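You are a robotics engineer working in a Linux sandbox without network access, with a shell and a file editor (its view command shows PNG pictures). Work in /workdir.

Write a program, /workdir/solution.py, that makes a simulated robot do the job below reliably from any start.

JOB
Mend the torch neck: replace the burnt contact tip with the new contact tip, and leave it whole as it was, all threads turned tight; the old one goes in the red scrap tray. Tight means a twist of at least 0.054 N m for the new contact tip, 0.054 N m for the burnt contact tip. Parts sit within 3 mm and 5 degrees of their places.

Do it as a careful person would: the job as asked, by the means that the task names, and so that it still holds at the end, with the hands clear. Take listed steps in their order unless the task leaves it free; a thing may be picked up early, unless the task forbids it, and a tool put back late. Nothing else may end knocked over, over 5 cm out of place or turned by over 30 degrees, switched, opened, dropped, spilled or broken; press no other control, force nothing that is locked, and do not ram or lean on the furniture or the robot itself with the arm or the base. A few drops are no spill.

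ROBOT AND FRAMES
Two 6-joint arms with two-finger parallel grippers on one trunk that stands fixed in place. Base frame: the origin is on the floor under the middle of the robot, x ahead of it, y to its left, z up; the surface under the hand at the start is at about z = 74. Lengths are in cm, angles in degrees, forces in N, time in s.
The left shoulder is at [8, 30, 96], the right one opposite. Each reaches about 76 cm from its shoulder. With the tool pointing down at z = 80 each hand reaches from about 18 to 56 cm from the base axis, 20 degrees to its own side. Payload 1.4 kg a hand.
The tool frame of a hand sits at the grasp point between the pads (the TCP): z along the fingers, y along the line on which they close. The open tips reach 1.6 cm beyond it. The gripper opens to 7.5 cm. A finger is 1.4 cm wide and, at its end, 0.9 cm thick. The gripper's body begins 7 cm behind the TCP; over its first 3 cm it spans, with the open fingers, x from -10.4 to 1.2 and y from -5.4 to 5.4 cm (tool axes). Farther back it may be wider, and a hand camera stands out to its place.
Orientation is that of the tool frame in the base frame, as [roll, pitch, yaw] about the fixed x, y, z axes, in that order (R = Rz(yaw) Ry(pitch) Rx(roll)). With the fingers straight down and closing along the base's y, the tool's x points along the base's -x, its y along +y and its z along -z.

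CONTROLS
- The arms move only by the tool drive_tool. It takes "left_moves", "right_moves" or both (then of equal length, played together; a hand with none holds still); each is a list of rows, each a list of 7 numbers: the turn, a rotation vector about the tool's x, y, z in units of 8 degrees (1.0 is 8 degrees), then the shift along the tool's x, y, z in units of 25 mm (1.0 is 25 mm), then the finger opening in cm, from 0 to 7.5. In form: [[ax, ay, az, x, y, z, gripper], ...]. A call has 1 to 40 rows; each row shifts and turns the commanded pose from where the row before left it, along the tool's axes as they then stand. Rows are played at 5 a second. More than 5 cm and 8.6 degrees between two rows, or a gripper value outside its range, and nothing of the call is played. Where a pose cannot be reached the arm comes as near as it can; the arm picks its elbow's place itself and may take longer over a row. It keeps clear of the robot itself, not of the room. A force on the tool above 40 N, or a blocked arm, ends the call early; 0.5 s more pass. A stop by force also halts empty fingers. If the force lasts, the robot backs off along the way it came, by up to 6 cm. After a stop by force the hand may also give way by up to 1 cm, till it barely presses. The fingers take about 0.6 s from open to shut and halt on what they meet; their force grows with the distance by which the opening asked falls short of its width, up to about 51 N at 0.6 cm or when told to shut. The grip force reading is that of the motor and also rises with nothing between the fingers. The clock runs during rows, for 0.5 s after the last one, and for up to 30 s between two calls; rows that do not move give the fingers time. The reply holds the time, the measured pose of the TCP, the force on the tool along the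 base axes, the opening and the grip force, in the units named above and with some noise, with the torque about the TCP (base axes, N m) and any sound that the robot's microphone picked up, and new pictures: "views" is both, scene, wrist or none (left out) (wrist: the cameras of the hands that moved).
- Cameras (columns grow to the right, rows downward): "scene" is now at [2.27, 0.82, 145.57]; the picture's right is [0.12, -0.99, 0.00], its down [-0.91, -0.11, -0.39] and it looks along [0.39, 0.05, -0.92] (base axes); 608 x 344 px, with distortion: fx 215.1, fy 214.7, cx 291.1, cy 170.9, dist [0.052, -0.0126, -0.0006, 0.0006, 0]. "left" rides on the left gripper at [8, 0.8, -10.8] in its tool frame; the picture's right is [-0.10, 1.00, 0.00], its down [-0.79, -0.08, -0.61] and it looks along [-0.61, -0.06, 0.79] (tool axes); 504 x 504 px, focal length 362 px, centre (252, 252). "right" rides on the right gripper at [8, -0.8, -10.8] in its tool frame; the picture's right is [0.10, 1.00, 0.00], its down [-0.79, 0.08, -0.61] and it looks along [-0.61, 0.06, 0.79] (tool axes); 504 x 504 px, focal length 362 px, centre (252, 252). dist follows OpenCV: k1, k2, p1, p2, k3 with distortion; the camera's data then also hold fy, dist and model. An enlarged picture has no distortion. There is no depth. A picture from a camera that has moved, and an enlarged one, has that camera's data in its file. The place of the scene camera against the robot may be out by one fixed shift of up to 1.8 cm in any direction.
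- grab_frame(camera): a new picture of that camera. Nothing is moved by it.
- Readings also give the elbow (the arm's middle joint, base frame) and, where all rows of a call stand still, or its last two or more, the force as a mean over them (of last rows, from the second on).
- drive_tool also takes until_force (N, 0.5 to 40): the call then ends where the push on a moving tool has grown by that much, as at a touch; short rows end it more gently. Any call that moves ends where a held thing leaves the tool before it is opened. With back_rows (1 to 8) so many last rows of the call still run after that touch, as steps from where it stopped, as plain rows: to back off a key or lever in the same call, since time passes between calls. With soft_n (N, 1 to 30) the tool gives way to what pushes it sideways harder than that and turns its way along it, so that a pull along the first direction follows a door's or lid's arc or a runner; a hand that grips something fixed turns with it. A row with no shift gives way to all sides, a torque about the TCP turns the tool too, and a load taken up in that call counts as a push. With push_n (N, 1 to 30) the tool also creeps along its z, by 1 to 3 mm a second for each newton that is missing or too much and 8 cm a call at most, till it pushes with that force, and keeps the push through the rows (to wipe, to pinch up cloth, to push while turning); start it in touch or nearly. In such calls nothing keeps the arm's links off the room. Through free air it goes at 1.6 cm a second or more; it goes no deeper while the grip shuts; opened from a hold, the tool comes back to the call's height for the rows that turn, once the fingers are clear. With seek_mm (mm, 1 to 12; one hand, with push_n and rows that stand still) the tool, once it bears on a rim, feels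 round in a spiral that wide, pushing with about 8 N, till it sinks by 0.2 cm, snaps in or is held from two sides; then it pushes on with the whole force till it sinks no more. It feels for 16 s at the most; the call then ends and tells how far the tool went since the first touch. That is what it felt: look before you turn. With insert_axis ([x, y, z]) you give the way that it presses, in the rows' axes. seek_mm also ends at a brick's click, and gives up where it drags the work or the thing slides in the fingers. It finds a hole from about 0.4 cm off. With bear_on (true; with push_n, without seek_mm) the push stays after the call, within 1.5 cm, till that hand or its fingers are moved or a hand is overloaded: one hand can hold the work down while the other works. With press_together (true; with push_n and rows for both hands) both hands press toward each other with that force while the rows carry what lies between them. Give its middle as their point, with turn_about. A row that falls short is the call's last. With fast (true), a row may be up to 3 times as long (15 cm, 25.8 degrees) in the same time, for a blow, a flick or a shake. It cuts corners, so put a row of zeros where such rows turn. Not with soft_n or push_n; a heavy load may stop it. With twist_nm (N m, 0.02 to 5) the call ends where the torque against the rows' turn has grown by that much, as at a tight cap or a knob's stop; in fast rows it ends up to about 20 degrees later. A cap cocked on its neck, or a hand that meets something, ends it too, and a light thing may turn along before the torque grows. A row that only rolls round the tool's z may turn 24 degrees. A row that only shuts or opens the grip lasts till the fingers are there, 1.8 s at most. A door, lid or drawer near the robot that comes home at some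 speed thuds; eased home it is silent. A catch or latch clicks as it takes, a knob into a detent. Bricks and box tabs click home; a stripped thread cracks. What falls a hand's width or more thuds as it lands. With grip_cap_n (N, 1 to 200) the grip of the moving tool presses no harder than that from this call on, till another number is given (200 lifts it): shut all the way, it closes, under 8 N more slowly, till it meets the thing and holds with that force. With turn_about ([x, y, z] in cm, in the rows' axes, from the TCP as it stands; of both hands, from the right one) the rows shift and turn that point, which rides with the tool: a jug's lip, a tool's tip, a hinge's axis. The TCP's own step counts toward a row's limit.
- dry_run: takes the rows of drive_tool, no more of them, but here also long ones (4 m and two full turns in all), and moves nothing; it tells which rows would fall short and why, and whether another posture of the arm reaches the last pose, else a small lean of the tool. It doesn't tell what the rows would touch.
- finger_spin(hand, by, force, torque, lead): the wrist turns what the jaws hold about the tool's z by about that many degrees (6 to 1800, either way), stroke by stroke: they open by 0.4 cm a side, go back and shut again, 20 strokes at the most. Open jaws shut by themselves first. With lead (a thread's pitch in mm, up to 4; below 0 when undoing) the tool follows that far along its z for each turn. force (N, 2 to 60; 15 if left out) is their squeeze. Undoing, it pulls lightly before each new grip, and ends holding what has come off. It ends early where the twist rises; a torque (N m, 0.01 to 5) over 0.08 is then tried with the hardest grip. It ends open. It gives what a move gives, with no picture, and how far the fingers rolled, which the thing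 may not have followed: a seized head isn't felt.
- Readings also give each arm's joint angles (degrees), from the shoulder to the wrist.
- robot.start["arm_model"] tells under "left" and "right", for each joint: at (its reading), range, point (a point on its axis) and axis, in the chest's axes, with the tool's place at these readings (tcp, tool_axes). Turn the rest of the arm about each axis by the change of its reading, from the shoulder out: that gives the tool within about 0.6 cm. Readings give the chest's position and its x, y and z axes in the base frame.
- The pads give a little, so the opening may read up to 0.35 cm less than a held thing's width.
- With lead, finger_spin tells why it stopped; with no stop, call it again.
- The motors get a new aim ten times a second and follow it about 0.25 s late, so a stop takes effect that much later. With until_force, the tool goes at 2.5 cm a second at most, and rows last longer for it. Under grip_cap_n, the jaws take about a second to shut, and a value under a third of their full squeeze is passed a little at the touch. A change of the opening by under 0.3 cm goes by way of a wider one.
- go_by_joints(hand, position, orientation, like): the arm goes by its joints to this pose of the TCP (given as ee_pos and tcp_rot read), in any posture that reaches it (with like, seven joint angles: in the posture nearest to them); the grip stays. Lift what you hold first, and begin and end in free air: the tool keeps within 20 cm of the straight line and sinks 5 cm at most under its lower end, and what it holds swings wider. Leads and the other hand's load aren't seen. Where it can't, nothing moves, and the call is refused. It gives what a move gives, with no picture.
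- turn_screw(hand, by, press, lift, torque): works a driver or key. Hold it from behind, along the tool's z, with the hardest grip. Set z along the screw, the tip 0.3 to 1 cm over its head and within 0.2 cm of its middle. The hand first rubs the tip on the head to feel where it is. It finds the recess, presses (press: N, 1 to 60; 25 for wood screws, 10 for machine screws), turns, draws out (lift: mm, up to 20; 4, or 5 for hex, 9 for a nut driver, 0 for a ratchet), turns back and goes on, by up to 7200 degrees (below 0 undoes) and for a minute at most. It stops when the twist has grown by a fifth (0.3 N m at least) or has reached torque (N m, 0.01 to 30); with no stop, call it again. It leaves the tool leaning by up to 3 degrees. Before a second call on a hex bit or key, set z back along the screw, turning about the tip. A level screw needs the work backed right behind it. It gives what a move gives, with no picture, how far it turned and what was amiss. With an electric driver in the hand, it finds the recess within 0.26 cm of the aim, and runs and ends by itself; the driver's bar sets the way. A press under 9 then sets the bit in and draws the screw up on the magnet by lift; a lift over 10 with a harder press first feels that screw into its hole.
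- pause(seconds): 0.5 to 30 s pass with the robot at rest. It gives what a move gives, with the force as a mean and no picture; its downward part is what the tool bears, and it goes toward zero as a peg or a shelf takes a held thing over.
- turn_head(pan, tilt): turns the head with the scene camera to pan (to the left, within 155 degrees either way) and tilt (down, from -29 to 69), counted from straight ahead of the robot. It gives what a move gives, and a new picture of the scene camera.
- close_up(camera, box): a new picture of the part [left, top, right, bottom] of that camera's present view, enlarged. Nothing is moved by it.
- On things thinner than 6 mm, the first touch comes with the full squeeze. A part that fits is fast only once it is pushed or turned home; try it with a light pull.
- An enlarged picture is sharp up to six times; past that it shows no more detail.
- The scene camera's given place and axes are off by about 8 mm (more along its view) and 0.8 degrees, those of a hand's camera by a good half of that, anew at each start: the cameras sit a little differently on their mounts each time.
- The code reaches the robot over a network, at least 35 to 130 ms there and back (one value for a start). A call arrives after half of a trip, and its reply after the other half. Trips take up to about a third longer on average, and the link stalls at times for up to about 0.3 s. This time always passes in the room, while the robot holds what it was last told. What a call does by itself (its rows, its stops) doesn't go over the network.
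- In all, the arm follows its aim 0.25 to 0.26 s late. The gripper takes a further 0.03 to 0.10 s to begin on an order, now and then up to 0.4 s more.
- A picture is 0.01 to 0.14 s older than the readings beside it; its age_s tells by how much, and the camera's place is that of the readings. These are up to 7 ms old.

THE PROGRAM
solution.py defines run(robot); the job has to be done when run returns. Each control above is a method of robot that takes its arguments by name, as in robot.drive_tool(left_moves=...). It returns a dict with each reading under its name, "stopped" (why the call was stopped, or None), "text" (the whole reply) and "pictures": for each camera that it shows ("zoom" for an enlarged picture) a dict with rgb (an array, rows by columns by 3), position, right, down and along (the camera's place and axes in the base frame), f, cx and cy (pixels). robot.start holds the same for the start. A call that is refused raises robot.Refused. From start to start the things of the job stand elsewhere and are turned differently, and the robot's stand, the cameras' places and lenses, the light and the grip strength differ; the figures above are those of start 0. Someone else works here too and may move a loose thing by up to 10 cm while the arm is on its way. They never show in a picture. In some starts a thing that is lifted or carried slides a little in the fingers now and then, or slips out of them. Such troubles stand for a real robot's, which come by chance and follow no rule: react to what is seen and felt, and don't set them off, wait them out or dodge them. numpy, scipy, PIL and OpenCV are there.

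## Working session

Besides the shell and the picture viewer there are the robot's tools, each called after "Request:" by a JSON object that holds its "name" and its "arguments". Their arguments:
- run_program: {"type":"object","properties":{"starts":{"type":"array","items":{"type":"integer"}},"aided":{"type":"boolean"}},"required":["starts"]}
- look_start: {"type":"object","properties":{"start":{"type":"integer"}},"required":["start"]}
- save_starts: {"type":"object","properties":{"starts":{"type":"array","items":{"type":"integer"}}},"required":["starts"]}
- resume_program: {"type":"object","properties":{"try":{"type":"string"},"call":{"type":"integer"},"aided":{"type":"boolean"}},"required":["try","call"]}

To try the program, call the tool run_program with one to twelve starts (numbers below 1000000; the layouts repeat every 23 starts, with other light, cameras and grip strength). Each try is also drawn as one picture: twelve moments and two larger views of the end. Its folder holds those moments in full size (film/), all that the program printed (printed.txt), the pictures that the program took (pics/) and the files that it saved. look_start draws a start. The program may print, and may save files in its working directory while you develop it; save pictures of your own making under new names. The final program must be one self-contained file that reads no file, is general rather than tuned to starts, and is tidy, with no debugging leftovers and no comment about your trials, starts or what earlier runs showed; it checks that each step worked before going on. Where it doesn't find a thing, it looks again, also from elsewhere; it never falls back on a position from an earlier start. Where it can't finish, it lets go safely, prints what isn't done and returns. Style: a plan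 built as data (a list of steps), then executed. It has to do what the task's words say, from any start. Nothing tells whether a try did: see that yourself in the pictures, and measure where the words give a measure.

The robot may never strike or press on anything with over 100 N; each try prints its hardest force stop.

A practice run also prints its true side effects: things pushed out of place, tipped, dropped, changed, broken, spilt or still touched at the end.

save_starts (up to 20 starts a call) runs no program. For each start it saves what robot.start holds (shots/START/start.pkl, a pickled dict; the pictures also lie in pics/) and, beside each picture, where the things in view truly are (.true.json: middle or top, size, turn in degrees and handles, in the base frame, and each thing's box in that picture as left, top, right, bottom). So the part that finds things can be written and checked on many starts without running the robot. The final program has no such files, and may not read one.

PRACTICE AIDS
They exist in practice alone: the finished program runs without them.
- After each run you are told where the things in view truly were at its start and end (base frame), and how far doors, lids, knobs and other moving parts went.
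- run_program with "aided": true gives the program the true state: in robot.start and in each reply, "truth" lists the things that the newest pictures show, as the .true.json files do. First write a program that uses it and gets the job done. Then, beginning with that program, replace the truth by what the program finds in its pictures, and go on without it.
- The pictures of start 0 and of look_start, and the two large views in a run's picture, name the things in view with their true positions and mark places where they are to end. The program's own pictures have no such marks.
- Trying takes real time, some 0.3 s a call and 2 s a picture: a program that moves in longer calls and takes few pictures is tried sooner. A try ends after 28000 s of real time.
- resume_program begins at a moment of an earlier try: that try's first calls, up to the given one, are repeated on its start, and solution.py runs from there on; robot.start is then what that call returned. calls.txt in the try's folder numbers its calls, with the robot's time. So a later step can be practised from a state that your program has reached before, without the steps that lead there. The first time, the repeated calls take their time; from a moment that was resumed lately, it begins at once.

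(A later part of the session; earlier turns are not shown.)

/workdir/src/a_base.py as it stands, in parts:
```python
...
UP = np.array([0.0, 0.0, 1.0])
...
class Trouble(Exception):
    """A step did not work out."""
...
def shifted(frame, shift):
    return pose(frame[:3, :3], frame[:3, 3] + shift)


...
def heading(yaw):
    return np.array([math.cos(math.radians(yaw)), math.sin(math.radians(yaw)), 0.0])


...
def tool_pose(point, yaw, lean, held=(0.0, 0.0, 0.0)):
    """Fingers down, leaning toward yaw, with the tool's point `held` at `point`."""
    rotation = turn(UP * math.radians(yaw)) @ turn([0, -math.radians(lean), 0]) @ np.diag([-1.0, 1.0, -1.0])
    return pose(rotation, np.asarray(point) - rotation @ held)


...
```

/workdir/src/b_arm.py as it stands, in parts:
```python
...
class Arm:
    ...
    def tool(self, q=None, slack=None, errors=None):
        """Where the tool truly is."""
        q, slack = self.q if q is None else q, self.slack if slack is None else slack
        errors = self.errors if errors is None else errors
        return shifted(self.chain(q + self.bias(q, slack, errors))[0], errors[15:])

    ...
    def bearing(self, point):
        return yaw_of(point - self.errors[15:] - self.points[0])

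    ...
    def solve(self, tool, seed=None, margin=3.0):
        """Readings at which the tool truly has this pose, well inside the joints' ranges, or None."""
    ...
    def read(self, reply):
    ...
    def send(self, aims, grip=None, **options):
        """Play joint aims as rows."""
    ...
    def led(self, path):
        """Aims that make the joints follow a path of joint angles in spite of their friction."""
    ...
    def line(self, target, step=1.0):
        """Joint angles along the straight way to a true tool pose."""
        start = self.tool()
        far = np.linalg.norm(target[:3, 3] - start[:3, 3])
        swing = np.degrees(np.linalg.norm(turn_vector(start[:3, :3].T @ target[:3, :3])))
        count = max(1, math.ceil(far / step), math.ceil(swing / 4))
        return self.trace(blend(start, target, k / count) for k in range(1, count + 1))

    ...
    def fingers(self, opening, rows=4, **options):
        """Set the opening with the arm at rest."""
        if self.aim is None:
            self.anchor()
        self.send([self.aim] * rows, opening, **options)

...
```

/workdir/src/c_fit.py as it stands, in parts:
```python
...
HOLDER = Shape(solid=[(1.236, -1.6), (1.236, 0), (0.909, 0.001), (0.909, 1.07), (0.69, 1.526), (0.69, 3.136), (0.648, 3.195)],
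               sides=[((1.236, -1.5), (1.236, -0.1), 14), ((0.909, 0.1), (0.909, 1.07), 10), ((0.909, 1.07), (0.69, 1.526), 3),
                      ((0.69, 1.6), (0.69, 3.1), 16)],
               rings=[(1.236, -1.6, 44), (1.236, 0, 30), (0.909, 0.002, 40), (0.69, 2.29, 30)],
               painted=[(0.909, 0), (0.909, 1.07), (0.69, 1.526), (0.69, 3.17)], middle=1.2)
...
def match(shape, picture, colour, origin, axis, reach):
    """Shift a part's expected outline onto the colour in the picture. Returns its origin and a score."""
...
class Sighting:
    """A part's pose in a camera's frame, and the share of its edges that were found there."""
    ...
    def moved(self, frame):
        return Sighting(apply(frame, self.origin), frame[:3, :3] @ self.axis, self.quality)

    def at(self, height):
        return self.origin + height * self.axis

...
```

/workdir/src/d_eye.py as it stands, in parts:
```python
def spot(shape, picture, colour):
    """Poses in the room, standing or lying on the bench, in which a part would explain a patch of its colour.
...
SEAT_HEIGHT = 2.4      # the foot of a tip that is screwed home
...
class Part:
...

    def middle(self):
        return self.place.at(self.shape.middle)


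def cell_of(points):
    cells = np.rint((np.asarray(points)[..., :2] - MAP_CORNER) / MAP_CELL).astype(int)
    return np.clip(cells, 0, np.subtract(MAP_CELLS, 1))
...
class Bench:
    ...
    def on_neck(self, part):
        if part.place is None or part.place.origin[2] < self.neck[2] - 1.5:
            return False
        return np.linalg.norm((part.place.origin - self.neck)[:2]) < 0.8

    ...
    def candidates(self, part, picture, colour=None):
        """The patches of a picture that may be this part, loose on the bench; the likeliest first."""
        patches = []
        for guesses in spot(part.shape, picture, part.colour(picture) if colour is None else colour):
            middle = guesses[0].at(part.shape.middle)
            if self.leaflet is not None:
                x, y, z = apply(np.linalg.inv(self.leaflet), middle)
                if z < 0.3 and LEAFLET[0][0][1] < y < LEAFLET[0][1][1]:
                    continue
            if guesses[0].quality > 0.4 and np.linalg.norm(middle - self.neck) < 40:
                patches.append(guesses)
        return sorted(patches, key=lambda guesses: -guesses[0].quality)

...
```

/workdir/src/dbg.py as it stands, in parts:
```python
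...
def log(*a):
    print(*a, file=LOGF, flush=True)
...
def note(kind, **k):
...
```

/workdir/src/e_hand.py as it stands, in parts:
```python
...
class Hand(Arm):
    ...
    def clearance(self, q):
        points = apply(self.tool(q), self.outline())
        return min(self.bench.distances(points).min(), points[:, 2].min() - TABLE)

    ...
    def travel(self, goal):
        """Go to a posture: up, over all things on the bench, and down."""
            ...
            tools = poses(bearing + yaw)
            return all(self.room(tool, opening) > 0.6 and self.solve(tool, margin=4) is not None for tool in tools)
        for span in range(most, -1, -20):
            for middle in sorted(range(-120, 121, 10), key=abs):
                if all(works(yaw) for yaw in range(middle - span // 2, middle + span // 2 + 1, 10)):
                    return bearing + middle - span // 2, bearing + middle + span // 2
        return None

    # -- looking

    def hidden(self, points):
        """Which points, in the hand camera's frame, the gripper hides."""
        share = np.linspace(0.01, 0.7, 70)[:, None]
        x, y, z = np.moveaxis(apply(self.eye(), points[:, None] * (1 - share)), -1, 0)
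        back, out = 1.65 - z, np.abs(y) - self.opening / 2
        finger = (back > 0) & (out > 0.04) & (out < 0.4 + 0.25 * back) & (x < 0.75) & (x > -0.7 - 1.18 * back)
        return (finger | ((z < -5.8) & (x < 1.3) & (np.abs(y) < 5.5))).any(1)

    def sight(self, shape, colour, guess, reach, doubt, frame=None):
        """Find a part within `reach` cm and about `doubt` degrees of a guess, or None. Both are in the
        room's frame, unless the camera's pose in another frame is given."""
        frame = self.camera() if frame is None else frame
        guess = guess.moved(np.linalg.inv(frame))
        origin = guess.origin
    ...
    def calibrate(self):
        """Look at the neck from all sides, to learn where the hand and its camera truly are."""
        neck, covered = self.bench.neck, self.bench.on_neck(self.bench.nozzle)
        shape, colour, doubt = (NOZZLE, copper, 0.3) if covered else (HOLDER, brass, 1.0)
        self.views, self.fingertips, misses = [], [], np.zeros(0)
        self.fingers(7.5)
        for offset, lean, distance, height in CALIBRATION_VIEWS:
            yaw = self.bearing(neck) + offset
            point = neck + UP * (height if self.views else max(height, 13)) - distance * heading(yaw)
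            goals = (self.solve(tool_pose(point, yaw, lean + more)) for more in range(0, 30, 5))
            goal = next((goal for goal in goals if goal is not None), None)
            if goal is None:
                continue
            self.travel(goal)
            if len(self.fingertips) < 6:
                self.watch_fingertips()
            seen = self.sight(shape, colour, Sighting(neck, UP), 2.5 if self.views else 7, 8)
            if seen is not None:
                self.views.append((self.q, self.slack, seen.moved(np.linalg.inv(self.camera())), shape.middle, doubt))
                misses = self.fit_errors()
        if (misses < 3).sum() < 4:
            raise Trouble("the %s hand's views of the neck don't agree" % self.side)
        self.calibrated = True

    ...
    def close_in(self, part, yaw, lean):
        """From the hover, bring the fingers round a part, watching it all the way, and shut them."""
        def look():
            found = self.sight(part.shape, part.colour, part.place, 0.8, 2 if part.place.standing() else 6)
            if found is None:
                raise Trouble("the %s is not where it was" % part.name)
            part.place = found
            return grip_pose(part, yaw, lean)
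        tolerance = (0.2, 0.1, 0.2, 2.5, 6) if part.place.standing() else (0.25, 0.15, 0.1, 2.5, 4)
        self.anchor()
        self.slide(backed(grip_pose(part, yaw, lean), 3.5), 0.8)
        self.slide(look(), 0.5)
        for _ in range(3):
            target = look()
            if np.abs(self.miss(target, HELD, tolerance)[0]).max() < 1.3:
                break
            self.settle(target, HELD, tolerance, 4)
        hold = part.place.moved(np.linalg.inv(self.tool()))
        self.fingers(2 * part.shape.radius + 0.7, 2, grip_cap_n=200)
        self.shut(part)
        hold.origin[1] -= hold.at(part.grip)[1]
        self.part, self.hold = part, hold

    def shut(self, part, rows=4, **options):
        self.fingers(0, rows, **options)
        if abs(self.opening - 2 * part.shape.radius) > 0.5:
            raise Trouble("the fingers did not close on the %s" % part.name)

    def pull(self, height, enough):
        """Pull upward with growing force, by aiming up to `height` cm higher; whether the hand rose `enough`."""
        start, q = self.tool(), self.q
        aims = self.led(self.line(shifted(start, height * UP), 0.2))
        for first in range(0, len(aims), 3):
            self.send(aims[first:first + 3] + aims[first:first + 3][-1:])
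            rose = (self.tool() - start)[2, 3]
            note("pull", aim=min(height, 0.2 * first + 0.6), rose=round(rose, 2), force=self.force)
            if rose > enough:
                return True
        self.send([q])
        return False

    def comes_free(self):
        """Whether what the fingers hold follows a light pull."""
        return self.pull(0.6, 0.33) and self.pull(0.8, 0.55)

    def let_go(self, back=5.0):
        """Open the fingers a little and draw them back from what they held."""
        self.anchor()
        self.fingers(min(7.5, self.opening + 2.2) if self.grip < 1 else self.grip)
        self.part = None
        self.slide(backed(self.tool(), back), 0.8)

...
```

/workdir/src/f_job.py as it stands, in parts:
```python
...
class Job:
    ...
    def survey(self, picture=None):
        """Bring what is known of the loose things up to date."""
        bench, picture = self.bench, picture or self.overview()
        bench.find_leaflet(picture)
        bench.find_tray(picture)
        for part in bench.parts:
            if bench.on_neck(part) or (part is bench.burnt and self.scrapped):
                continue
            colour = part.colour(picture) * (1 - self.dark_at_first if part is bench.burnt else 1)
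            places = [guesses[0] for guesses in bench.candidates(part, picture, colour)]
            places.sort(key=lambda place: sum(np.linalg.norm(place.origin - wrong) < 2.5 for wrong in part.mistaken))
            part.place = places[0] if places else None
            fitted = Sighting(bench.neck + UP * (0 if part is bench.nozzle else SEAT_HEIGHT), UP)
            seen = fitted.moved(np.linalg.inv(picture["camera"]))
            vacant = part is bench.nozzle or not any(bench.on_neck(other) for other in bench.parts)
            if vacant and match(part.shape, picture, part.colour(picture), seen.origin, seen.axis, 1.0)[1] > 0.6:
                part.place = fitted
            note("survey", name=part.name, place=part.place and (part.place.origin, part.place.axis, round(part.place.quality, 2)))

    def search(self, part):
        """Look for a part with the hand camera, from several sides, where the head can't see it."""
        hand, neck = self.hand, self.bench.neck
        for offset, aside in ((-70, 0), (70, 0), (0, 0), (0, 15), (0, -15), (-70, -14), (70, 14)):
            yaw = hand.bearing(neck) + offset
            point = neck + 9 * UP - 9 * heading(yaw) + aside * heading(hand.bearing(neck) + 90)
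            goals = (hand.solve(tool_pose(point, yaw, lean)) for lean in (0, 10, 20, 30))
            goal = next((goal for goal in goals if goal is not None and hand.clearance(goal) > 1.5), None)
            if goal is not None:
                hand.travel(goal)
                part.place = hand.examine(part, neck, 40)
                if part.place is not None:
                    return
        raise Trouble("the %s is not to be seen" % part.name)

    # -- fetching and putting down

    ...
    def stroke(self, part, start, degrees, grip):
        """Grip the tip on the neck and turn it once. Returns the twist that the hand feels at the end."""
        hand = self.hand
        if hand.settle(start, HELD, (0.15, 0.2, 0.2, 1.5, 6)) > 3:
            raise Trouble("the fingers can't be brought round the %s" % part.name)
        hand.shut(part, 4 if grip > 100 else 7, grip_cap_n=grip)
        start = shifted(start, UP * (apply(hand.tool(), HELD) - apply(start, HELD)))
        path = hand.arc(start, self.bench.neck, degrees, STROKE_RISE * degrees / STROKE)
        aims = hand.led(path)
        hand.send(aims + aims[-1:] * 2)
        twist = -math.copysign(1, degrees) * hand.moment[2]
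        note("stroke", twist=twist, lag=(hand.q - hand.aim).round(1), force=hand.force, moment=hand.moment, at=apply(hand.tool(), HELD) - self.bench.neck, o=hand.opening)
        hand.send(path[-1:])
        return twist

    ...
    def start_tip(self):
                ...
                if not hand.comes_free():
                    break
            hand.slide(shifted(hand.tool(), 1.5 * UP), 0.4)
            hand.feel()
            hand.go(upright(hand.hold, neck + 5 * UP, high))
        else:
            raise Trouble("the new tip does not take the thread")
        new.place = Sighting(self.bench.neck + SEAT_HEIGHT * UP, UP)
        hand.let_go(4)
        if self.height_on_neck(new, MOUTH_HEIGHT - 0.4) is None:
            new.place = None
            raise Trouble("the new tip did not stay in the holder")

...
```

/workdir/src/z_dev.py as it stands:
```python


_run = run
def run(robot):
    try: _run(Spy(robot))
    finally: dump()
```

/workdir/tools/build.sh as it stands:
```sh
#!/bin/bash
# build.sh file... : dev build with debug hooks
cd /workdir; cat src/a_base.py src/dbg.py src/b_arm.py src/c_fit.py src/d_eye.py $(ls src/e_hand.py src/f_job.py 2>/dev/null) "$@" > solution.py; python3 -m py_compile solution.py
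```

View /workdir/tmp/m.png

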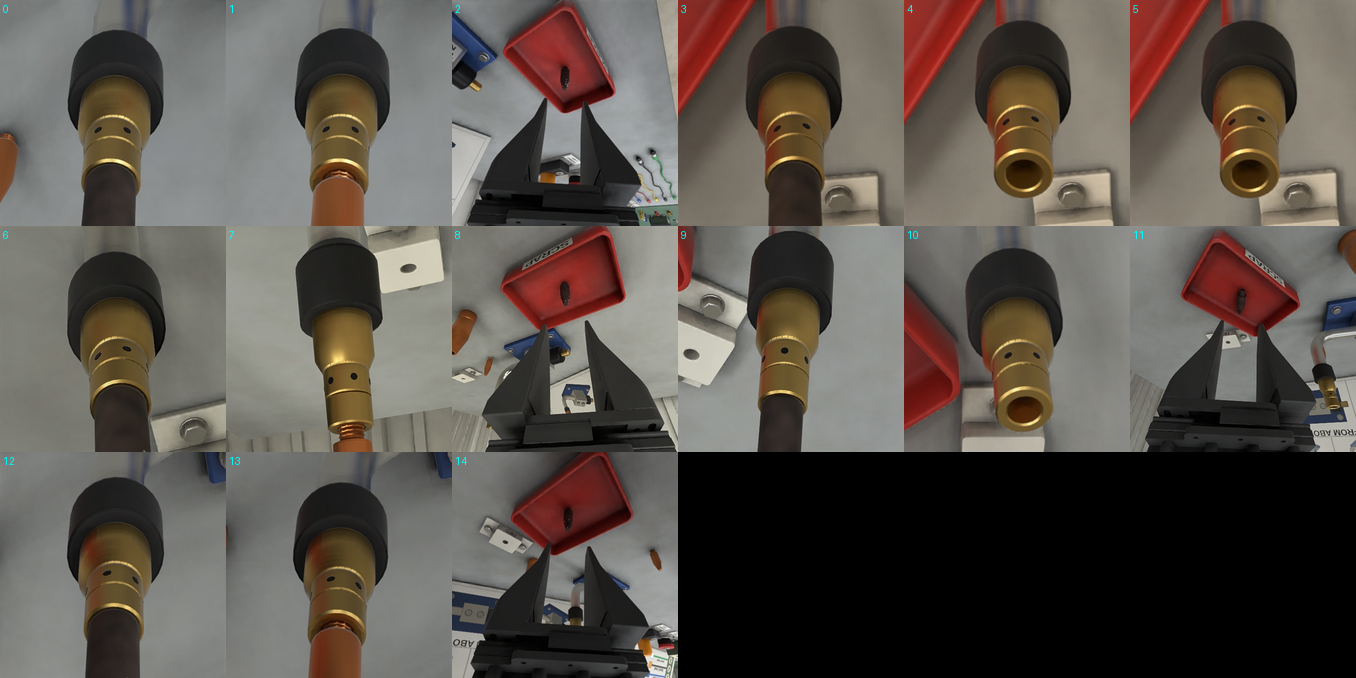

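```bash
cd /workdir; python - <<'E'
import re
def sub(f,a,b,n=1):
    s=open(f).read(); assert s.count(a)>=1,(f,a); open(f,'w').write(s.replace(a,b,n))
sub('src/e_hand.py','''    def pull(self, height, enough):
        """Pull upward with growing force, by aiming up to `height` cm higher; whether the hand rose `enough`."""
        start, q = self.tool(), self.q
        aims = self.led(self.line(shifted(start, height * UP), 0.2))
        for first in range(0, len(aims), 3):
            self.send(aims[first:first + 3] + aims[first:first + 3][-1:])
            rose = (self.tool() - start)[2, 3]
            note("pull", aim=min(height, 0.2 * first + 0.6), rose=round(rose, 2), force=self.force)
            if rose > enough:
                return True
        self.send([q])
        return False

    def comes_free(self):
        """Whether what the fingers hold follows a light pull."""
        return self.pull(0.6, 0.33) and self.pull(0.8, 0.55)
''','''    def pull(self, height, enough, gently=False):
        """Pull upward with growing force, by aiming up to `height` cm higher; whether the hand rose `enough`.
        A gentle pull ends as soon as the hand's lag and the force together show that it is held."""
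        start, q = self.tool(), self.q
        aims = self.led(self.line(shifted(start, (height - 0.01) * UP), 0.2))
        for last in range(3, len(aims) + 1, 3):
            self.send(aims[last - 3:last] + [aims[last - 1]])
            aimed, rose = 0.2 * last, (self.tool() - start)[2, 3]
            note("pull", aim=round(aimed, 1), rose=round(rose, 2), force=self.force)
            if rose > enough:
                return True
            if gently and aimed - rose - 0.05 * self.force[2] > 0.5 + 0.4 * aimed:
                break
        self.send([q])
        return False

    def comes_free(self):
        """Whether what the fingers hold follows a light pull."""
        return self.pull(1.8, 0.65, gently=True)
''')
sub('src/d_eye.py','''        patches = []
        for guesses in spot(part.shape, picture, part.colour(picture) if colour is None else colour):
''','''        colour, patches = part.colour(picture) if colour is None else colour, []
        mounted = [(other.shape, other.place) for other in self.parts if self.on_neck(other)]
        for shape, place in [(HOLDER, Sighting(self.neck, UP))] + mounted:
            seen = place.moved(np.linalg.inv(picture["camera"]))
            if seen.at(shape.length)[2] > 3:
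                mask = shape.mask(picture, seen.origin, seen.axis, colour.shape, outline=shape.solid)
                colour = colour * (1 - cv2.dilate(mask, np.ones((3, 3), np.uint8)))
        for guesses in spot(part.shape, picture, colour):
''')
sub('src/f_job.py','''            places = [guesses[0] for guesses in bench.candidates(part, picture, colour)]
            places.sort(key=lambda place: sum(np.linalg.norm(place.origin - wrong) < 2.5 for wrong in part.mistaken))
            part.place = places[0] if places else None
            fitted = Sighting(bench.neck + UP * (0 if part is bench.nozzle else SEAT_HEIGHT), UP)
            seen = fitted.moved(np.linalg.inv(picture["camera"]))
            vacant = part is bench.nozzle or not any(bench.on_neck(other) for other in bench.parts)
            if vacant and match(part.shape, picture, part.colour(picture), seen.origin, seen.axis, 1.0)[1] > 0.6:
                part.place = fitted
''','''            places = (guesses[0] for guesses in bench.candidates(part, picture, colour))
            part.place = next((place for place in places if not part.was_mistaken(place)), None)
''')
sub('src/f_job.py','''            if bench.on_neck(part) or (part is bench.burnt and self.scrapped):
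                continue
''','''            if bench.on_neck(part) or (part is bench.burnt and self.scrapped) or (self.hand and self.hand.part is part):
                continue
''')
sub('src/d_eye.py','''    def middle(self):
        return self.place.at(self.shape.middle)
''','''    def middle(self):
        return self.place.at(self.shape.middle)

    def was_mistaken(self, place):
        return any(np.linalg.norm(place.origin - wrong) < 2.5 for wrong in self.mistaken)
''')
sub('src/f_job.py','''        raise Trouble("the %s is not to be seen" % part.name)

    # -- fetching''','''        part.mistaken.clear()
        raise Trouble("the %s is not to be seen" % part.name)

    def look_at_neck(self):
        """See whether a part that has been lost sits on the neck."""
        bench, hand = self.bench, self.hand
        lost = [part for part in bench.parts if part.place is None and part is not hand.part]
        lost = [part for part in lost if not (part is bench.burnt and self.scrapped)]
        if not lost or hand.part is not None or not hand.calibrated:
            return
        yaw = hand.bearing(bench.neck)
        hand.travel(hand.viewpoint(bench.neck + 11 * UP - 4 * heading(yaw), yaw, 15))
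        hand.fingers(7.5)
        for part in lost:
            place = Sighting(bench.neck + UP * (0 if part is bench.nozzle else SEAT_HEIGHT), UP)
            found = hand.sight(part.shape, part.colour, place, 1.2, 4)
            if found is not None and np.linalg.norm(found.origin - place.origin) < 1.2:
                part.place = place

    # -- fetching''')
sub('src/f_job.py','''            goals = (hand.solve(tool_pose(point, yaw, lean)) for lean in (0, 10, 20, 30))
            goal = next((goal for goal in goals if goal is not None and hand.clearance(goal) > 1.5), None)
            if goal is not None:
''','''            goal = hand.viewpoint(point, yaw, 0)
            if goal is not None:
''')
sub('src/e_hand.py','''            goals = (self.solve(tool_pose(point, yaw, lean + more)) for more in range(0, 30, 5))
            goal = next((goal for goal in goals if goal is not None), None)
''','''            goal = self.viewpoint(point, yaw, lean)
''')
sub('src/e_hand.py','''    # -- looking

''','''    # -- looking

    def viewpoint(self, point, yaw, lean):
        """A free posture with the hand at a point and as little more than this lean as its reach allows, or None."""
        goals = (self.solve(tool_pose(point, yaw, lean + more)) for more in range(0, 41, 5))
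        return next((goal for goal in goals if goal is not None and self.clearance(goal) > 1.0), None)

''')
sub('src/f_job.py','''        hand.travel(hand.viewpoint(bench.neck + 11 * UP - 4 * heading(yaw), yaw, 15))
''','''        goal = hand.viewpoint(bench.neck + 11 * UP - 4 * heading(yaw), yaw, 15)
        if goal is None:
            return
        hand.travel(goal)
''')
sub('src/f_job.py','''        hand.shut(part, 4 if grip > 100 else 7, grip_cap_n=grip)
''','''        hand.fingers(0, 4 if grip > 100 else 7, grip_cap_n=grip)
        if hand.opening < 0.5:
            part.place = None
        hand.check_grip(part)
''')
sub('src/e_hand.py','''        self.shut(part)
''','''        self.fingers(0)
        self.check_grip(part)
''')
sub('src/e_hand.py','''    def shut(self, part, rows=4, **options):
        self.fingers(0, rows, **options)
''','''    def check_grip(self, part):
''')
sub('src/f_job.py','''            hand.let_go(4)
        self.survey()
''','''            hand.let_go(4)
        self.look_at_neck()
        self.survey()
''')
E
tools/build.sh src/z_dev.py; cat > tools/sum.sh <<'E'
#!/bin/bash
# sum.sh RUNPREFIX : short summary of every try
for d in /workdir/runs/$1_start*; do echo "== $(basename $d)"; cut -c1-170 $d/log.txt | grep -E "TROUBLE|grip name|thud|crack|seek|turned|height name|strokes|put_down|stopped|force|tilt ([3-9]|[1-9][0-9])" | grep -v -E "pull |push |stroke t|touch |down rest"; done
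E
chmod +x tools/sum.sh; cat tmp/g1.py | head -40
```

```text
import sys;sys.path.insert(0,'/workdir/tmp')
from sv import *
from solution import *
import time
TIPS={3:(62.4,7.8),5:(31,-12)}
def mkjob(n):
    J=Job(fake(n));B=J.bench;T=things(n)
    B.neck=np.r_[T['gas nozzle']['centre'][:2],84.4];B.fixture=flat_pose(B.neck,T['gas nozzle']['yaw']+180)
    B.tray=flat_pose(T['red scrap tray']['centre'],T['red scrap tray']['yaw'])
    L=T.get('leaflet',dict(centre=[75.2,1,0],yaw=-84));y=L['yaw']+90
    R=turn(UP*math.radians(y))@turn([0,-math.radians(54),0]);B.leaflet=pose(R,np.r_[L['centre'][:2],74]-9.65*heading(y)+R@[2.8,-8.7,0])
    tip=np.r_[T['new contact tip']['centre'][:2] if 'new contact tip' in T else TIPS[n],74]
    B.new.place=Sighting(tip,UP)
    others=[B.tray[:3,3],tip]
    J.hand=min(J.hands,key=lambda hand:max(hand.reach(B.neck)+12,*map(hand.reach,others)));J.hand.calibrated=True
    return J,B
if __name__=='__main__':
  for n in range(23):
    J,B=mkjob(n);t0=time.time();h=J.hand
    B.nozzle.place=Sighting(B.neck,UP);J.choose_grip(B.nozzle);g0=LOG[-1];B.nozzle.place=None
    t1=time.time()
    hh,yaw,lean=J.choose_grip(B.new);g=LOG[-1];t2=time.time()
    hold=B.new.place.moved(np.linalg.inv(grip_pose(B.new,yaw,lean)));y=np.array(J.yaws_at_neck(hh,B.new,hold))-hh.bearing(B.neck)
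    room=min(hh.room(backed(grip_pose(B.new,yaw,lean),b),3.4,B.new) for b in (0,2,4,6,8))
    h.part=B.burnt;h.hold=Sighting(HELD+1.5*np.array([.26,0,.966]),-np.array([.26,0,.966]));h.opening=1.1
    w=h.way_down(B.tray[:3,3]+.4*UP,[15,22,30,38,45])
    print(n,h.side,'noz',g0['yaw'],g0['lean'],'tip',g['hand'],g['yaw'],g['lean'],g['cost'],'room %.1f'%room,y.round(),'tray',w and (round(w[0]-h.bearing(B.tray[:3,3])),w[1]),'%.1f %.1f'%(t1-t0,t2-t1))
```

Request:
{"name": "run_program", "arguments": {"starts": [23,24,25,26,28,30,32,33,34,36,37,38], "aided": true}}

```text
start 23: the program ran to its end; ended at 631 s after 301 calls; force stops 0; side effects: none; picture: runs/027_start23/film.png
truly, at the start (base frame, cm): new contact tip middle [52.5, -8.3, 76.1], turned -7.0 degrees; gas nozzle middle [44.9, -8.0, 87.9], turned -90.0 degrees; red scrap tray top [34.4, 11.0, 74.4], turned 90.0 degrees; yellow plug middle [37.0, 45.5, 74.7], turned 0.0 degrees; blue plug middle [44.8, 45.1, 74.7], turned 0.0 degrees; red plug middle [40.9, 47.7, 74.7], turned 0.0 degrees; green plug middle [29.2, 44.7, 74.7], turned 0.0 degrees; black plug middle [33.1, 47.1, 74.7], turned 0.0 degrees; red scrap tray middle [34.4, 11.0, 75.4], turned -90.0 degrees; leaflet middle [66.0, 0.5, 87.3], turned -91.0 degrees
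truly, at the end (base frame, cm): new contact tip middle [33.5, -3.7, 76.1], turned 12.0 degrees; gas nozzle middle [34.2, -10.5, 77.4], turned -81.0 degrees; burnt contact tip middle [34.5, 11.5, 76.5], turned -119.0 degrees; red scrap tray top [34.4, 11.0, 74.4], turned 90.0 degrees; green plug middle [29.2, 44.7, 74.7], turned 0.0 degrees; black plug middle [33.1, 47.1, 74.7], turned 0.0 degrees; yellow plug middle [37.0, 45.5, 74.7], turned 0.0 degrees; red plug middle [40.9, 47.7, 74.7], turned 0.0 degrees; blue plug middle [44.8, 45.1, 74.7], turned 0.0 degrees; red scrap tray middle [34.4, 11.0, 75.4], turned -90.0 degrees
Trouble: the new tip is not where it seemed to be
Trouble: there is no way to grip the new tip where it is
Trouble: the new tip is not where it seemed to be
Trouble: a place is out of the right arm's reach
Trouble: there is no way to grip the new tip where it is
Trouble: there is no way to grip the new tip where it is
Trouble: the new tip does not take the thread
Not done: start the new tip in its thread; screw the new tip tight; push the nozzle back on

start 24: the program ran to its end; ended at 436 s after 217 calls; force stops 0; side effects: none; picture: runs/027_start24/film.png
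truly, at the start (base frame, cm): new contact tip middle [47.4, -21.2, 76.1], turned -42.0 degrees; gas nozzle middle [44.9, -3.0, 87.9], turned -90.0 degrees; red scrap tray top [34.4, 16.0, 74.4], turned 90.0 degrees; red scrap tray middle [34.4, 16.0, 75.4], turned -90.0 degrees; yellow plug middle [37.0, 50.5, 74.7], turned 0.0 degrees; blue plug middle [44.8, 50.1, 74.7], turned 0.0 degrees; green plug middle [29.2, 49.7, 74.7], turned 0.0 degrees; red plug middle [40.9, 52.7, 74.7], turned 0.0 degrees; black plug middle [33.1, 52.1, 74.7], turned 0.0 degrees; leaflet middle [63.6, -4.1, 87.3], turned -89.0 degrees
truly, at the end (base frame, cm): new contact tip middle [47.4, -21.2, 76.1], turned -42.0 degrees; gas nozzle middle [35.2, -7.5, 77.4], turned -86.0 degrees; burnt contact tip middle [31.2, -0.5, 76.1], turned -26.0 degrees; red scrap tray top [34.4, 16.0, 74.4], turned 90.0 degrees; green plug middle [29.2, 49.7, 74.7], turned 0.0 degrees; black plug middle [33.1, 52.1, 74.7], turned 0.0 degrees; yellow plug middle [37.0, 50.5, 74.7], turned 0.0 degrees; red plug middle [40.9, 52.7, 74.7], turned 0.0 degrees; blue plug middle [44.8, 50.1, 74.7], turned 0.0 degrees; red scrap tray middle [34.4, 16.0, 75.4], turned -90.0 degrees
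Trouble: a place is out of the right arm's reach
Trouble: a place is out of the right arm's reach
Trouble: a place is out of the right arm's reach
Trouble: a place is out of the right arm's reach
Trouble: a place is out of the right arm's reach
Trouble: a place is out of the right arm's reach
Trouble: a place is out of the right arm's reach
Trouble: a place is out of the right arm's reach
Trouble: a place is out of the right arm's reach
Trouble: a place is out of the right arm's reach
Trouble: a place is out of the right arm's reach
Not done: put the burnt tip in the scrap tray; start the new tip in its thread; screw the new tip tight; push the nozzle back on

start 25: the program ran to its end; ended at 841 s after 384 calls; force stops 0; side effects: none; picture: runs/027_start25/film.png
truly, at the start (base frame, cm): gas nozzle middle [44.9, 7.0, 87.9], turned -90.0 degrees; red scrap tray top [34.4, 26.0, 74.4], turned 90.0 degrees; red scrap tray middle [34.4, 26.0, 75.4], turned -90.0 degrees; leaflet middle [71.8, 17.6, 87.3], turned -71.0 degrees
truly, at the end (base frame, cm): new contact tip middle [44.9, 7.0, 88.9], turned 37.0 degrees; gas nozzle middle [44.9, 7.0, 87.9], turned -91.0 degrees; burnt contact tip middle [34.4, 26.0, 76.5], turned -16.0 degrees; red scrap tray top [34.4, 26.0, 74.4], turned 90.0 degrees; red scrap tray middle [34.4, 26.0, 75.4], turned -90.0 degrees; black plug middle [33.1, 62.1, 74.7], turned 0.0 degrees
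Done: the new tip is tight, the nozzle is on, and the burnt tip is in the scrap tray.

start 26: the program ran to its end; ended at 855 s after 386 calls; force stops 0; side effects: none; picture: runs/027_start26/film.png
truly, at the start (base frame, cm): new contact tip middle [62.4, 7.8, 76.1], turned -151.0 degrees; gas nozzle middle [44.9, 7.0, 87.9], turned -90.0 degrees; red scrap tray top [36.6, 4.9, 74.4], turned 49.0 degrees; red scrap tray middle [36.6, 4.9, 75.4], turned -131.0 degrees; blue plug middle [44.8, 60.1, 74.7], turned 0.0 degrees; yellow plug middle [37.0, 60.5, 74.7], turned 0.0 degrees; red plug middle [40.9, 62.7, 74.7], turned 0.0 degrees
truly, at the end (base frame, cm): new contact tip middle [44.9, 7.0, 88.9], turned -88.0 degrees; gas nozzle middle [44.9, 7.0, 87.9], turned -93.0 degrees; burnt contact tip middle [36.6, 4.3, 76.5], turned -68.0 degrees; red scrap tray top [36.6, 4.9, 74.4], turned 49.0 degrees; green plug middle [29.2, 59.7, 74.7], turned 0.0 degrees; yellow plug middle [37.0, 60.5, 74.7], turned 0.0 degrees; black plug middle [33.1, 62.1, 74.7], turned 0.0 degrees; red plug middle [40.9, 62.7, 74.7], turned 0.0 degrees; red scrap tray middle [36.6, 4.9, 75.4], turned -131.0 degrees
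Done: the new tip is tight, the nozzle is on, and the burnt tip is in the scrap tray.

start 28: the program ran to its end; ended at 869 s after 386 calls; force stops 0; side effects: none; picture: runs/027_start28/film.png
truly, at the start (base frame, cm): new contact tip middle [29.3, -9.8, 76.1], turned 148.0 degrees; gas nozzle middle [44.9, -3.0, 87.9], turned -90.0 degrees; red scrap tray top [34.4, 16.0, 74.4], turned 90.0 degrees; red scrap tray middle [34.4, 16.0, 75.4], turned -90.0 degrees; yellow plug middle [37.0, 50.5, 74.7], turned 0.0 degrees; blue plug middle [44.8, 50.1, 74.7], turned 0.0 degrees; red plug middle [40.9, 52.7, 74.7], turned 0.0 degrees; leaflet middle [74.5, -5.0, 87.3], turned -79.0 degrees
truly, at the end (base frame, cm): new contact tip middle [44.9, -3.0, 88.9], turned -156.0 degrees; gas nozzle middle [44.9, -3.0, 87.9], turned -103.0 degrees; burnt contact tip middle [35.3, 17.6, 76.5], turned -8.0 degrees; red scrap tray top [34.4, 16.0, 74.4], turned 90.0 degrees; green plug middle [29.2, 49.7, 74.7], turned 0.0 degrees; black plug middle [33.1, 52.1, 74.7], turned 0.0 degrees; yellow plug middle [37.0, 50.5, 74.7], turned 0.0 degrees; red plug middle [40.9, 52.7, 74.7], turned 0.0 degrees; blue plug middle [44.8, 50.1, 74.7], turned 0.0 degrees; red scrap tray middle [34.4, 16.0, 75.4], turned -90.0 degrees
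Done: the new tip is tight, the nozzle is on, and the burnt tip is in the scrap tray.

start 30: the program ran to its end; ended at 868 s after 400 calls; force stops 0; side effects: none; picture: runs/027_start30/film.png
truly, at the start (base frame, cm): new contact tip middle [50.1, -2.1, 76.1], turned -72.0 degrees; gas nozzle middle [39.9, -3.0, 87.9], turned -90.0 degrees; red scrap tray top [29.4, 16.0, 74.4], turned 90.0 degrees; red scrap tray middle [29.4, 16.0, 75.4], turned -90.0 degrees; blue plug middle [39.8, 50.1, 74.7], turned 0.0 degrees; yellow plug middle [32.0, 50.5, 74.7], turned 0.0 degrees; red plug middle [35.9, 52.7, 74.7], turned 0.0 degrees; black plug middle [28.1, 52.1, 74.7], turned 0.0 degrees; leaflet middle [63.2, -3.0, 87.3], turned -89.0 degrees
truly, at the end (base frame, cm): new contact tip middle [39.9, -3.0, 88.9], turned -21.0 degrees; gas nozzle middle [39.9, -3.0, 87.9], turned 1.0 degrees; burnt contact tip middle [29.6, 16.5, 76.5], turned -6.0 degrees; red scrap tray top [29.4, 16.0, 74.4], turned 90.0 degrees; green plug middle [24.2, 49.7, 74.7], turned 0.0 degrees; yellow plug middle [32.0, 50.5, 74.7], turned 0.0 degrees; black plug middle [28.1, 52.1, 74.7], turned 0.0 degrees; red plug middle [35.9, 52.7, 74.7], turned 0.0 degrees; blue plug middle [39.8, 50.1, 74.7], turned 0.0 degrees; red scrap tray middle [29.4, 16.0, 75.4], turned -90.0 degrees
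Done: the new tip is tight, the nozzle is on, and the burnt tip is in the scrap tray.

start 32: the program ran to its end; ended at 849 s after 400 calls; force stops 0; side effects: none; picture: runs/027_start32/film.png
truly, at the start (base frame, cm): new contact tip middle [43.5, -4.9, 76.1], turned 59.0 degrees; gas nozzle middle [44.9, -3.0, 87.9], turned -90.0 degrees; red scrap tray top [34.4, 16.0, 74.4], turned 90.0 degrees; red scrap tray middle [34.4, 16.0, 75.4], turned -90.0 degrees; yellow plug middle [37.0, 50.5, 74.7], turned 0.0 degrees; blue plug middle [44.8, 50.1, 74.7], turned 0.0 degrees; green plug middle [29.2, 49.7, 74.7], turned 0.0 degrees; red plug middle [40.9, 52.7, 74.7], turned 0.0 degrees; black plug middle [33.1, 52.1, 74.7], turned 0.0 degrees; leaflet middle [73.2, -12.7, 87.3], turned -96.0 degrees
truly, at the end (base frame, cm): new contact tip middle [44.9, -3.0, 88.9], turned 106.0 degrees; gas nozzle middle [44.9, -3.0, 87.9], turned -89.0 degrees; burnt contact tip middle [35.2, 17.7, 76.5], turned -2.0 degrees; red scrap tray top [34.4, 16.0, 74.4], turned 90.0 degrees; green plug middle [29.2, 49.7, 74.7], turned 0.0 degrees; black plug middle [33.1, 52.1, 74.7], turned 0.0 degrees; yellow plug middle [37.0, 50.5, 74.7], turned 0.0 degrees; red plug middle [40.9, 52.7, 74.7], turned 0.0 degrees; blue plug middle [44.8, 50.1, 74.7], turned 0.0 degrees; red scrap tray middle [34.4, 16.0, 75.4], turned -90.0 degrees
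Done: the new tip is tight, the nozzle is on, and the burnt tip is in the scrap tray.

start 33: the program ran to its end; ended at 886 s after 404 calls; force stops 0; side effects: none; picture: runs/027_start33/film.png
truly, at the start (base frame, cm): new contact tip middle [40.4, -13.8, 76.1], turned -81.0 degrees; gas nozzle middle [43.8, -12.7, 87.9], turned -135.0 degrees; red scrap tray top [49.8, 8.2, 74.4], turned 45.0 degrees; leaflet middle [61.4, -24.8, 87.3], turned -119.0 degrees; red scrap tray middle [49.8, 8.2, 75.4], turned -135.0 degrees; green plug middle [69.9, 35.6, 74.7], turned -45.0 degrees; black plug middle [74.4, 34.6, 74.7], turned -45.0 degrees; yellow plug middle [76.0, 30.7, 74.7], turned -45.0 degrees; red plug middle [80.3, 29.5, 74.7], turned -45.0 degrees; blue plug middle [81.2, 24.9, 74.7], turned -45.0 degrees
truly, at the end (base frame, cm): new contact tip middle [43.8, -12.7, 88.9], turned -21.0 degrees; gas nozzle middle [43.8, -12.7, 87.9], turned -118.0 degrees; burnt contact tip middle [49.8, 8.4, 75.0], turned -50.0 degrees; red scrap tray top [49.8, 8.2, 74.4], turned 45.0 degrees; leaflet middle [61.4, -24.8, 87.3], turned -119.0 degrees; red scrap tray middle [49.8, 8.2, 75.4], turned -135.0 degrees
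Trouble: the nozzle does not snap on
Done: the new tip is tight, the nozzle is on, and the burnt tip is in the scrap tray.

start 34: the program ran to its end; ended at 414 s after 209 calls; force stops 0; side effects: none; picture: runs/027_start34/film.png
truly, at the start (base frame, cm): new contact tip middle [29.6, -0.5, 76.1], turned -91.0 degrees; gas nozzle middle [34.9, 7.0, 87.9], turned -90.0 degrees; red scrap tray top [24.4, 26.0, 74.4], turned 90.0 degrees; red scrap tray middle [24.4, 26.0, 75.4], turned -90.0 degrees; leaflet middle [65.6, 14.1, 87.3], turned -92.0 degrees; yellow plug middle [27.0, 60.5, 74.7], turned 0.0 degrees; green plug middle [19.2, 59.7, 74.7], turned 0.0 degrees; black plug middle [23.1, 62.1, 74.7], turned 0.0 degrees
truly, at the end (base frame, cm): new contact tip middle [29.6, -0.5, 76.1], turned -91.0 degrees; gas nozzle middle [25.1, 10.0, 77.4], turned -116.0 degrees; burnt contact tip middle [39.9, 1.6, 76.1], turned -117.0 degrees; red scrap tray top [24.4, 26.0, 74.4], turned 90.0 degrees; red scrap tray middle [24.4, 26.0, 75.4], turned -90.0 degrees; blue plug middle [34.8, 60.1, 74.7], turned 0.0 degrees; green plug middle [19.2, 59.7, 74.7], turned 0.0 degrees; black plug middle [23.1, 62.1, 74.7], turned 0.0 degrees; red plug middle [30.9, 62.7, 74.7], turned 0.0 degrees
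Trouble: the left arm stopped: out of reach
Trouble: the left arm stopped: out of reach
Trouble: the left arm stopped: out of reach
Trouble: the left arm stopped: out of reach
Trouble: the left arm stopped: out of reach
Trouble: the left arm stopped: out of reach
Not done: put the burnt tip in the scrap tray; start the new tip in its thread; screw the new tip tight; push the nozzle back on

start 36: the program ran to its end; ended at 705 s after 334 calls; force stops 0; side effects: none; picture: runs/027_start36/film.png
truly, at the start (base frame, cm): new contact tip middle [34.3, -21.8, 76.1], turned -3.0 degrees; gas nozzle middle [39.9, -8.0, 87.9], turned -90.0 degrees; red scrap tray top [29.4, 11.0, 74.4], turned 90.0 degrees; blue plug middle [39.8, 45.1, 74.7], turned 0.0 degrees; yellow plug middle [32.0, 45.5, 74.7], turned 0.0 degrees; red plug middle [35.9, 47.7, 74.7], turned 0.0 degrees; black plug middle [28.1, 47.1, 74.7], turned 0.0 degrees; red scrap tray middle [29.4, 11.0, 75.4], turned -90.0 degrees; green plug middle [24.2, 44.7, 74.7], turned 0.0 degrees; leaflet middle [73.9, -1.3, 87.3], turned -97.0 degrees
truly, at the end (base frame, cm): new contact tip middle [34.2, -21.9, 76.1], turned -6.0 degrees; gas nozzle middle [35.2, -19.9, 75.3], turned 24.0 degrees; burnt contact tip middle [29.8, 11.7, 76.5], turned -14.0 degrees; red scrap tray top [29.4, 11.0, 74.4], turned 90.0 degrees; green plug middle [24.2, 44.7, 74.7], turned 0.0 degrees; yellow plug middle [32.0, 45.5, 74.7], turned 0.0 degrees; black plug middle [28.1, 47.1, 74.7], turned 0.0 degrees; red plug middle [35.9, 47.7, 74.7], turned 0.0 degrees; blue plug middle [39.8, 45.1, 74.7], turned 0.0 degrees; red scrap tray middle [29.4, 11.0, 75.4], turned -90.0 degrees
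Trouble: the right arm stopped: stopped in row 27 (right hand): the held thing left the tool; the commanded pose is now the measured one
Trouble: the new tip is not to be seen
Trouble: the new tip is not to be seen
Trouble: the new tip is not to be seen
Trouble: the new tip is not to be seen
Trouble: the new tip is not to be seen
Trouble: the new tip is not to be seen
Not done: start the new tip in its thread; screw the new tip tight; push the nozzle back on

start 37: the program ran to its end; ended at 936 s after 447 calls; force stops 0; side effects: none; picture: runs/027_start37/film.png
truly, at the start (base frame, cm): new contact tip middle [38.1, -5.4, 76.1], turned -173.0 degrees; gas nozzle middle [39.9, 2.0, 87.9], turned -90.0 degrees; red scrap tray top [30.6, 4.4, 74.4], turned -84.0 degrees; blue plug middle [39.8, 55.1, 74.7], turned 0.0 degrees; yellow plug middle [32.0, 55.5, 74.7], turned 0.0 degrees; red plug middle [35.9, 57.7, 74.7], turned 0.0 degrees; red scrap tray middle [30.6, 4.4, 75.4], turned 96.0 degrees; leaflet middle [65.9, -5.8, 87.3], turned -92.0 degrees
truly, at the end (base frame, cm): new contact tip middle [39.9, 2.0, 88.9], turned -89.0 degrees; gas nozzle middle [29.6, 19.5, 77.4], turned -74.0 degrees; burnt contact tip middle [30.9, 4.3, 76.5], turned -72.0 degrees; red scrap tray top [30.6, 4.4, 74.4], turned -84.0 degrees; green plug middle [24.2, 54.7, 74.7], turned 0.0 degrees; yellow plug middle [32.0, 55.5, 74.7], turned 0.0 degrees; black plug middle [28.1, 57.1, 74.7], turned 0.0 degrees; blue plug middle [39.8, 55.1, 74.7], turned 0.0 degrees; red plug middle [35.9, 57.7, 74.7], turned 0.0 degrees; red scrap tray middle [30.6, 4.4, 75.4], turned 96.0 degrees
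Trouble: the left arm stopped: out of reach
Trouble: the left arm stopped: out of reach
Trouble: the left arm stopped: out of reach
Trouble: the left arm stopped: out of reach
Trouble: the left arm stopped: out of reach
Trouble: the left arm stopped: out of reach
Not done: push the nozzle back on

start 38: the program ran to its end; ended at 831 s after 390 calls; force stops 0; side effects: none; picture: runs/027_start38/film.png
truly, at the start (base frame, cm): new contact tip middle [43.5, -17.8, 76.1], turned -87.0 degrees; gas nozzle middle [44.9, -13.0, 87.9], turned -90.0 degrees; red scrap tray top [34.4, 6.0, 74.4], turned 90.0 degrees; yellow plug middle [37.0, 40.5, 74.7], turned 0.0 degrees; blue plug middle [44.8, 40.1, 74.7], turned 0.0 degrees; red plug middle [40.9, 42.7, 74.7], turned 0.0 degrees; black plug middle [33.1, 42.1, 74.7], turned 0.0 degrees; green plug middle [29.2, 39.7, 74.7], turned 0.0 degrees; red scrap tray middle [34.4, 6.0, 75.4], turned -90.0 degrees; leaflet middle [64.1, -1.1, 87.3], turned -94.0 degrees
truly, at the end (base frame, cm): new contact tip middle [44.9, -13.0, 88.9], turned -55.0 degrees; gas nozzle middle [44.9, -13.0, 87.9], turned -27.0 degrees; burnt contact tip middle [34.7, 6.3, 76.5], turned -5.0 degrees; red scrap tray top [34.4, 6.0, 74.4], turned 90.0 degrees; green plug middle [29.2, 39.7, 74.7], turned 0.0 degrees; black plug middle [33.1, 42.1, 74.7], turned 0.0 degrees; yellow plug middle [37.0, 40.5, 74.7], turned 0.0 degrees; red plug middle [40.9, 42.7, 74.7], turned 0.0 degrees; blue plug middle [44.8, 40.1, 74.7], turned 0.0 degrees; red scrap tray middle [34.4, 6.0, 75.4], turned -90.0 degrees
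Trouble: the new tip did not stay in the holder
Done: the new tip is tight, the nozzle is on, and the burnt tip is in the scrap tray.
```

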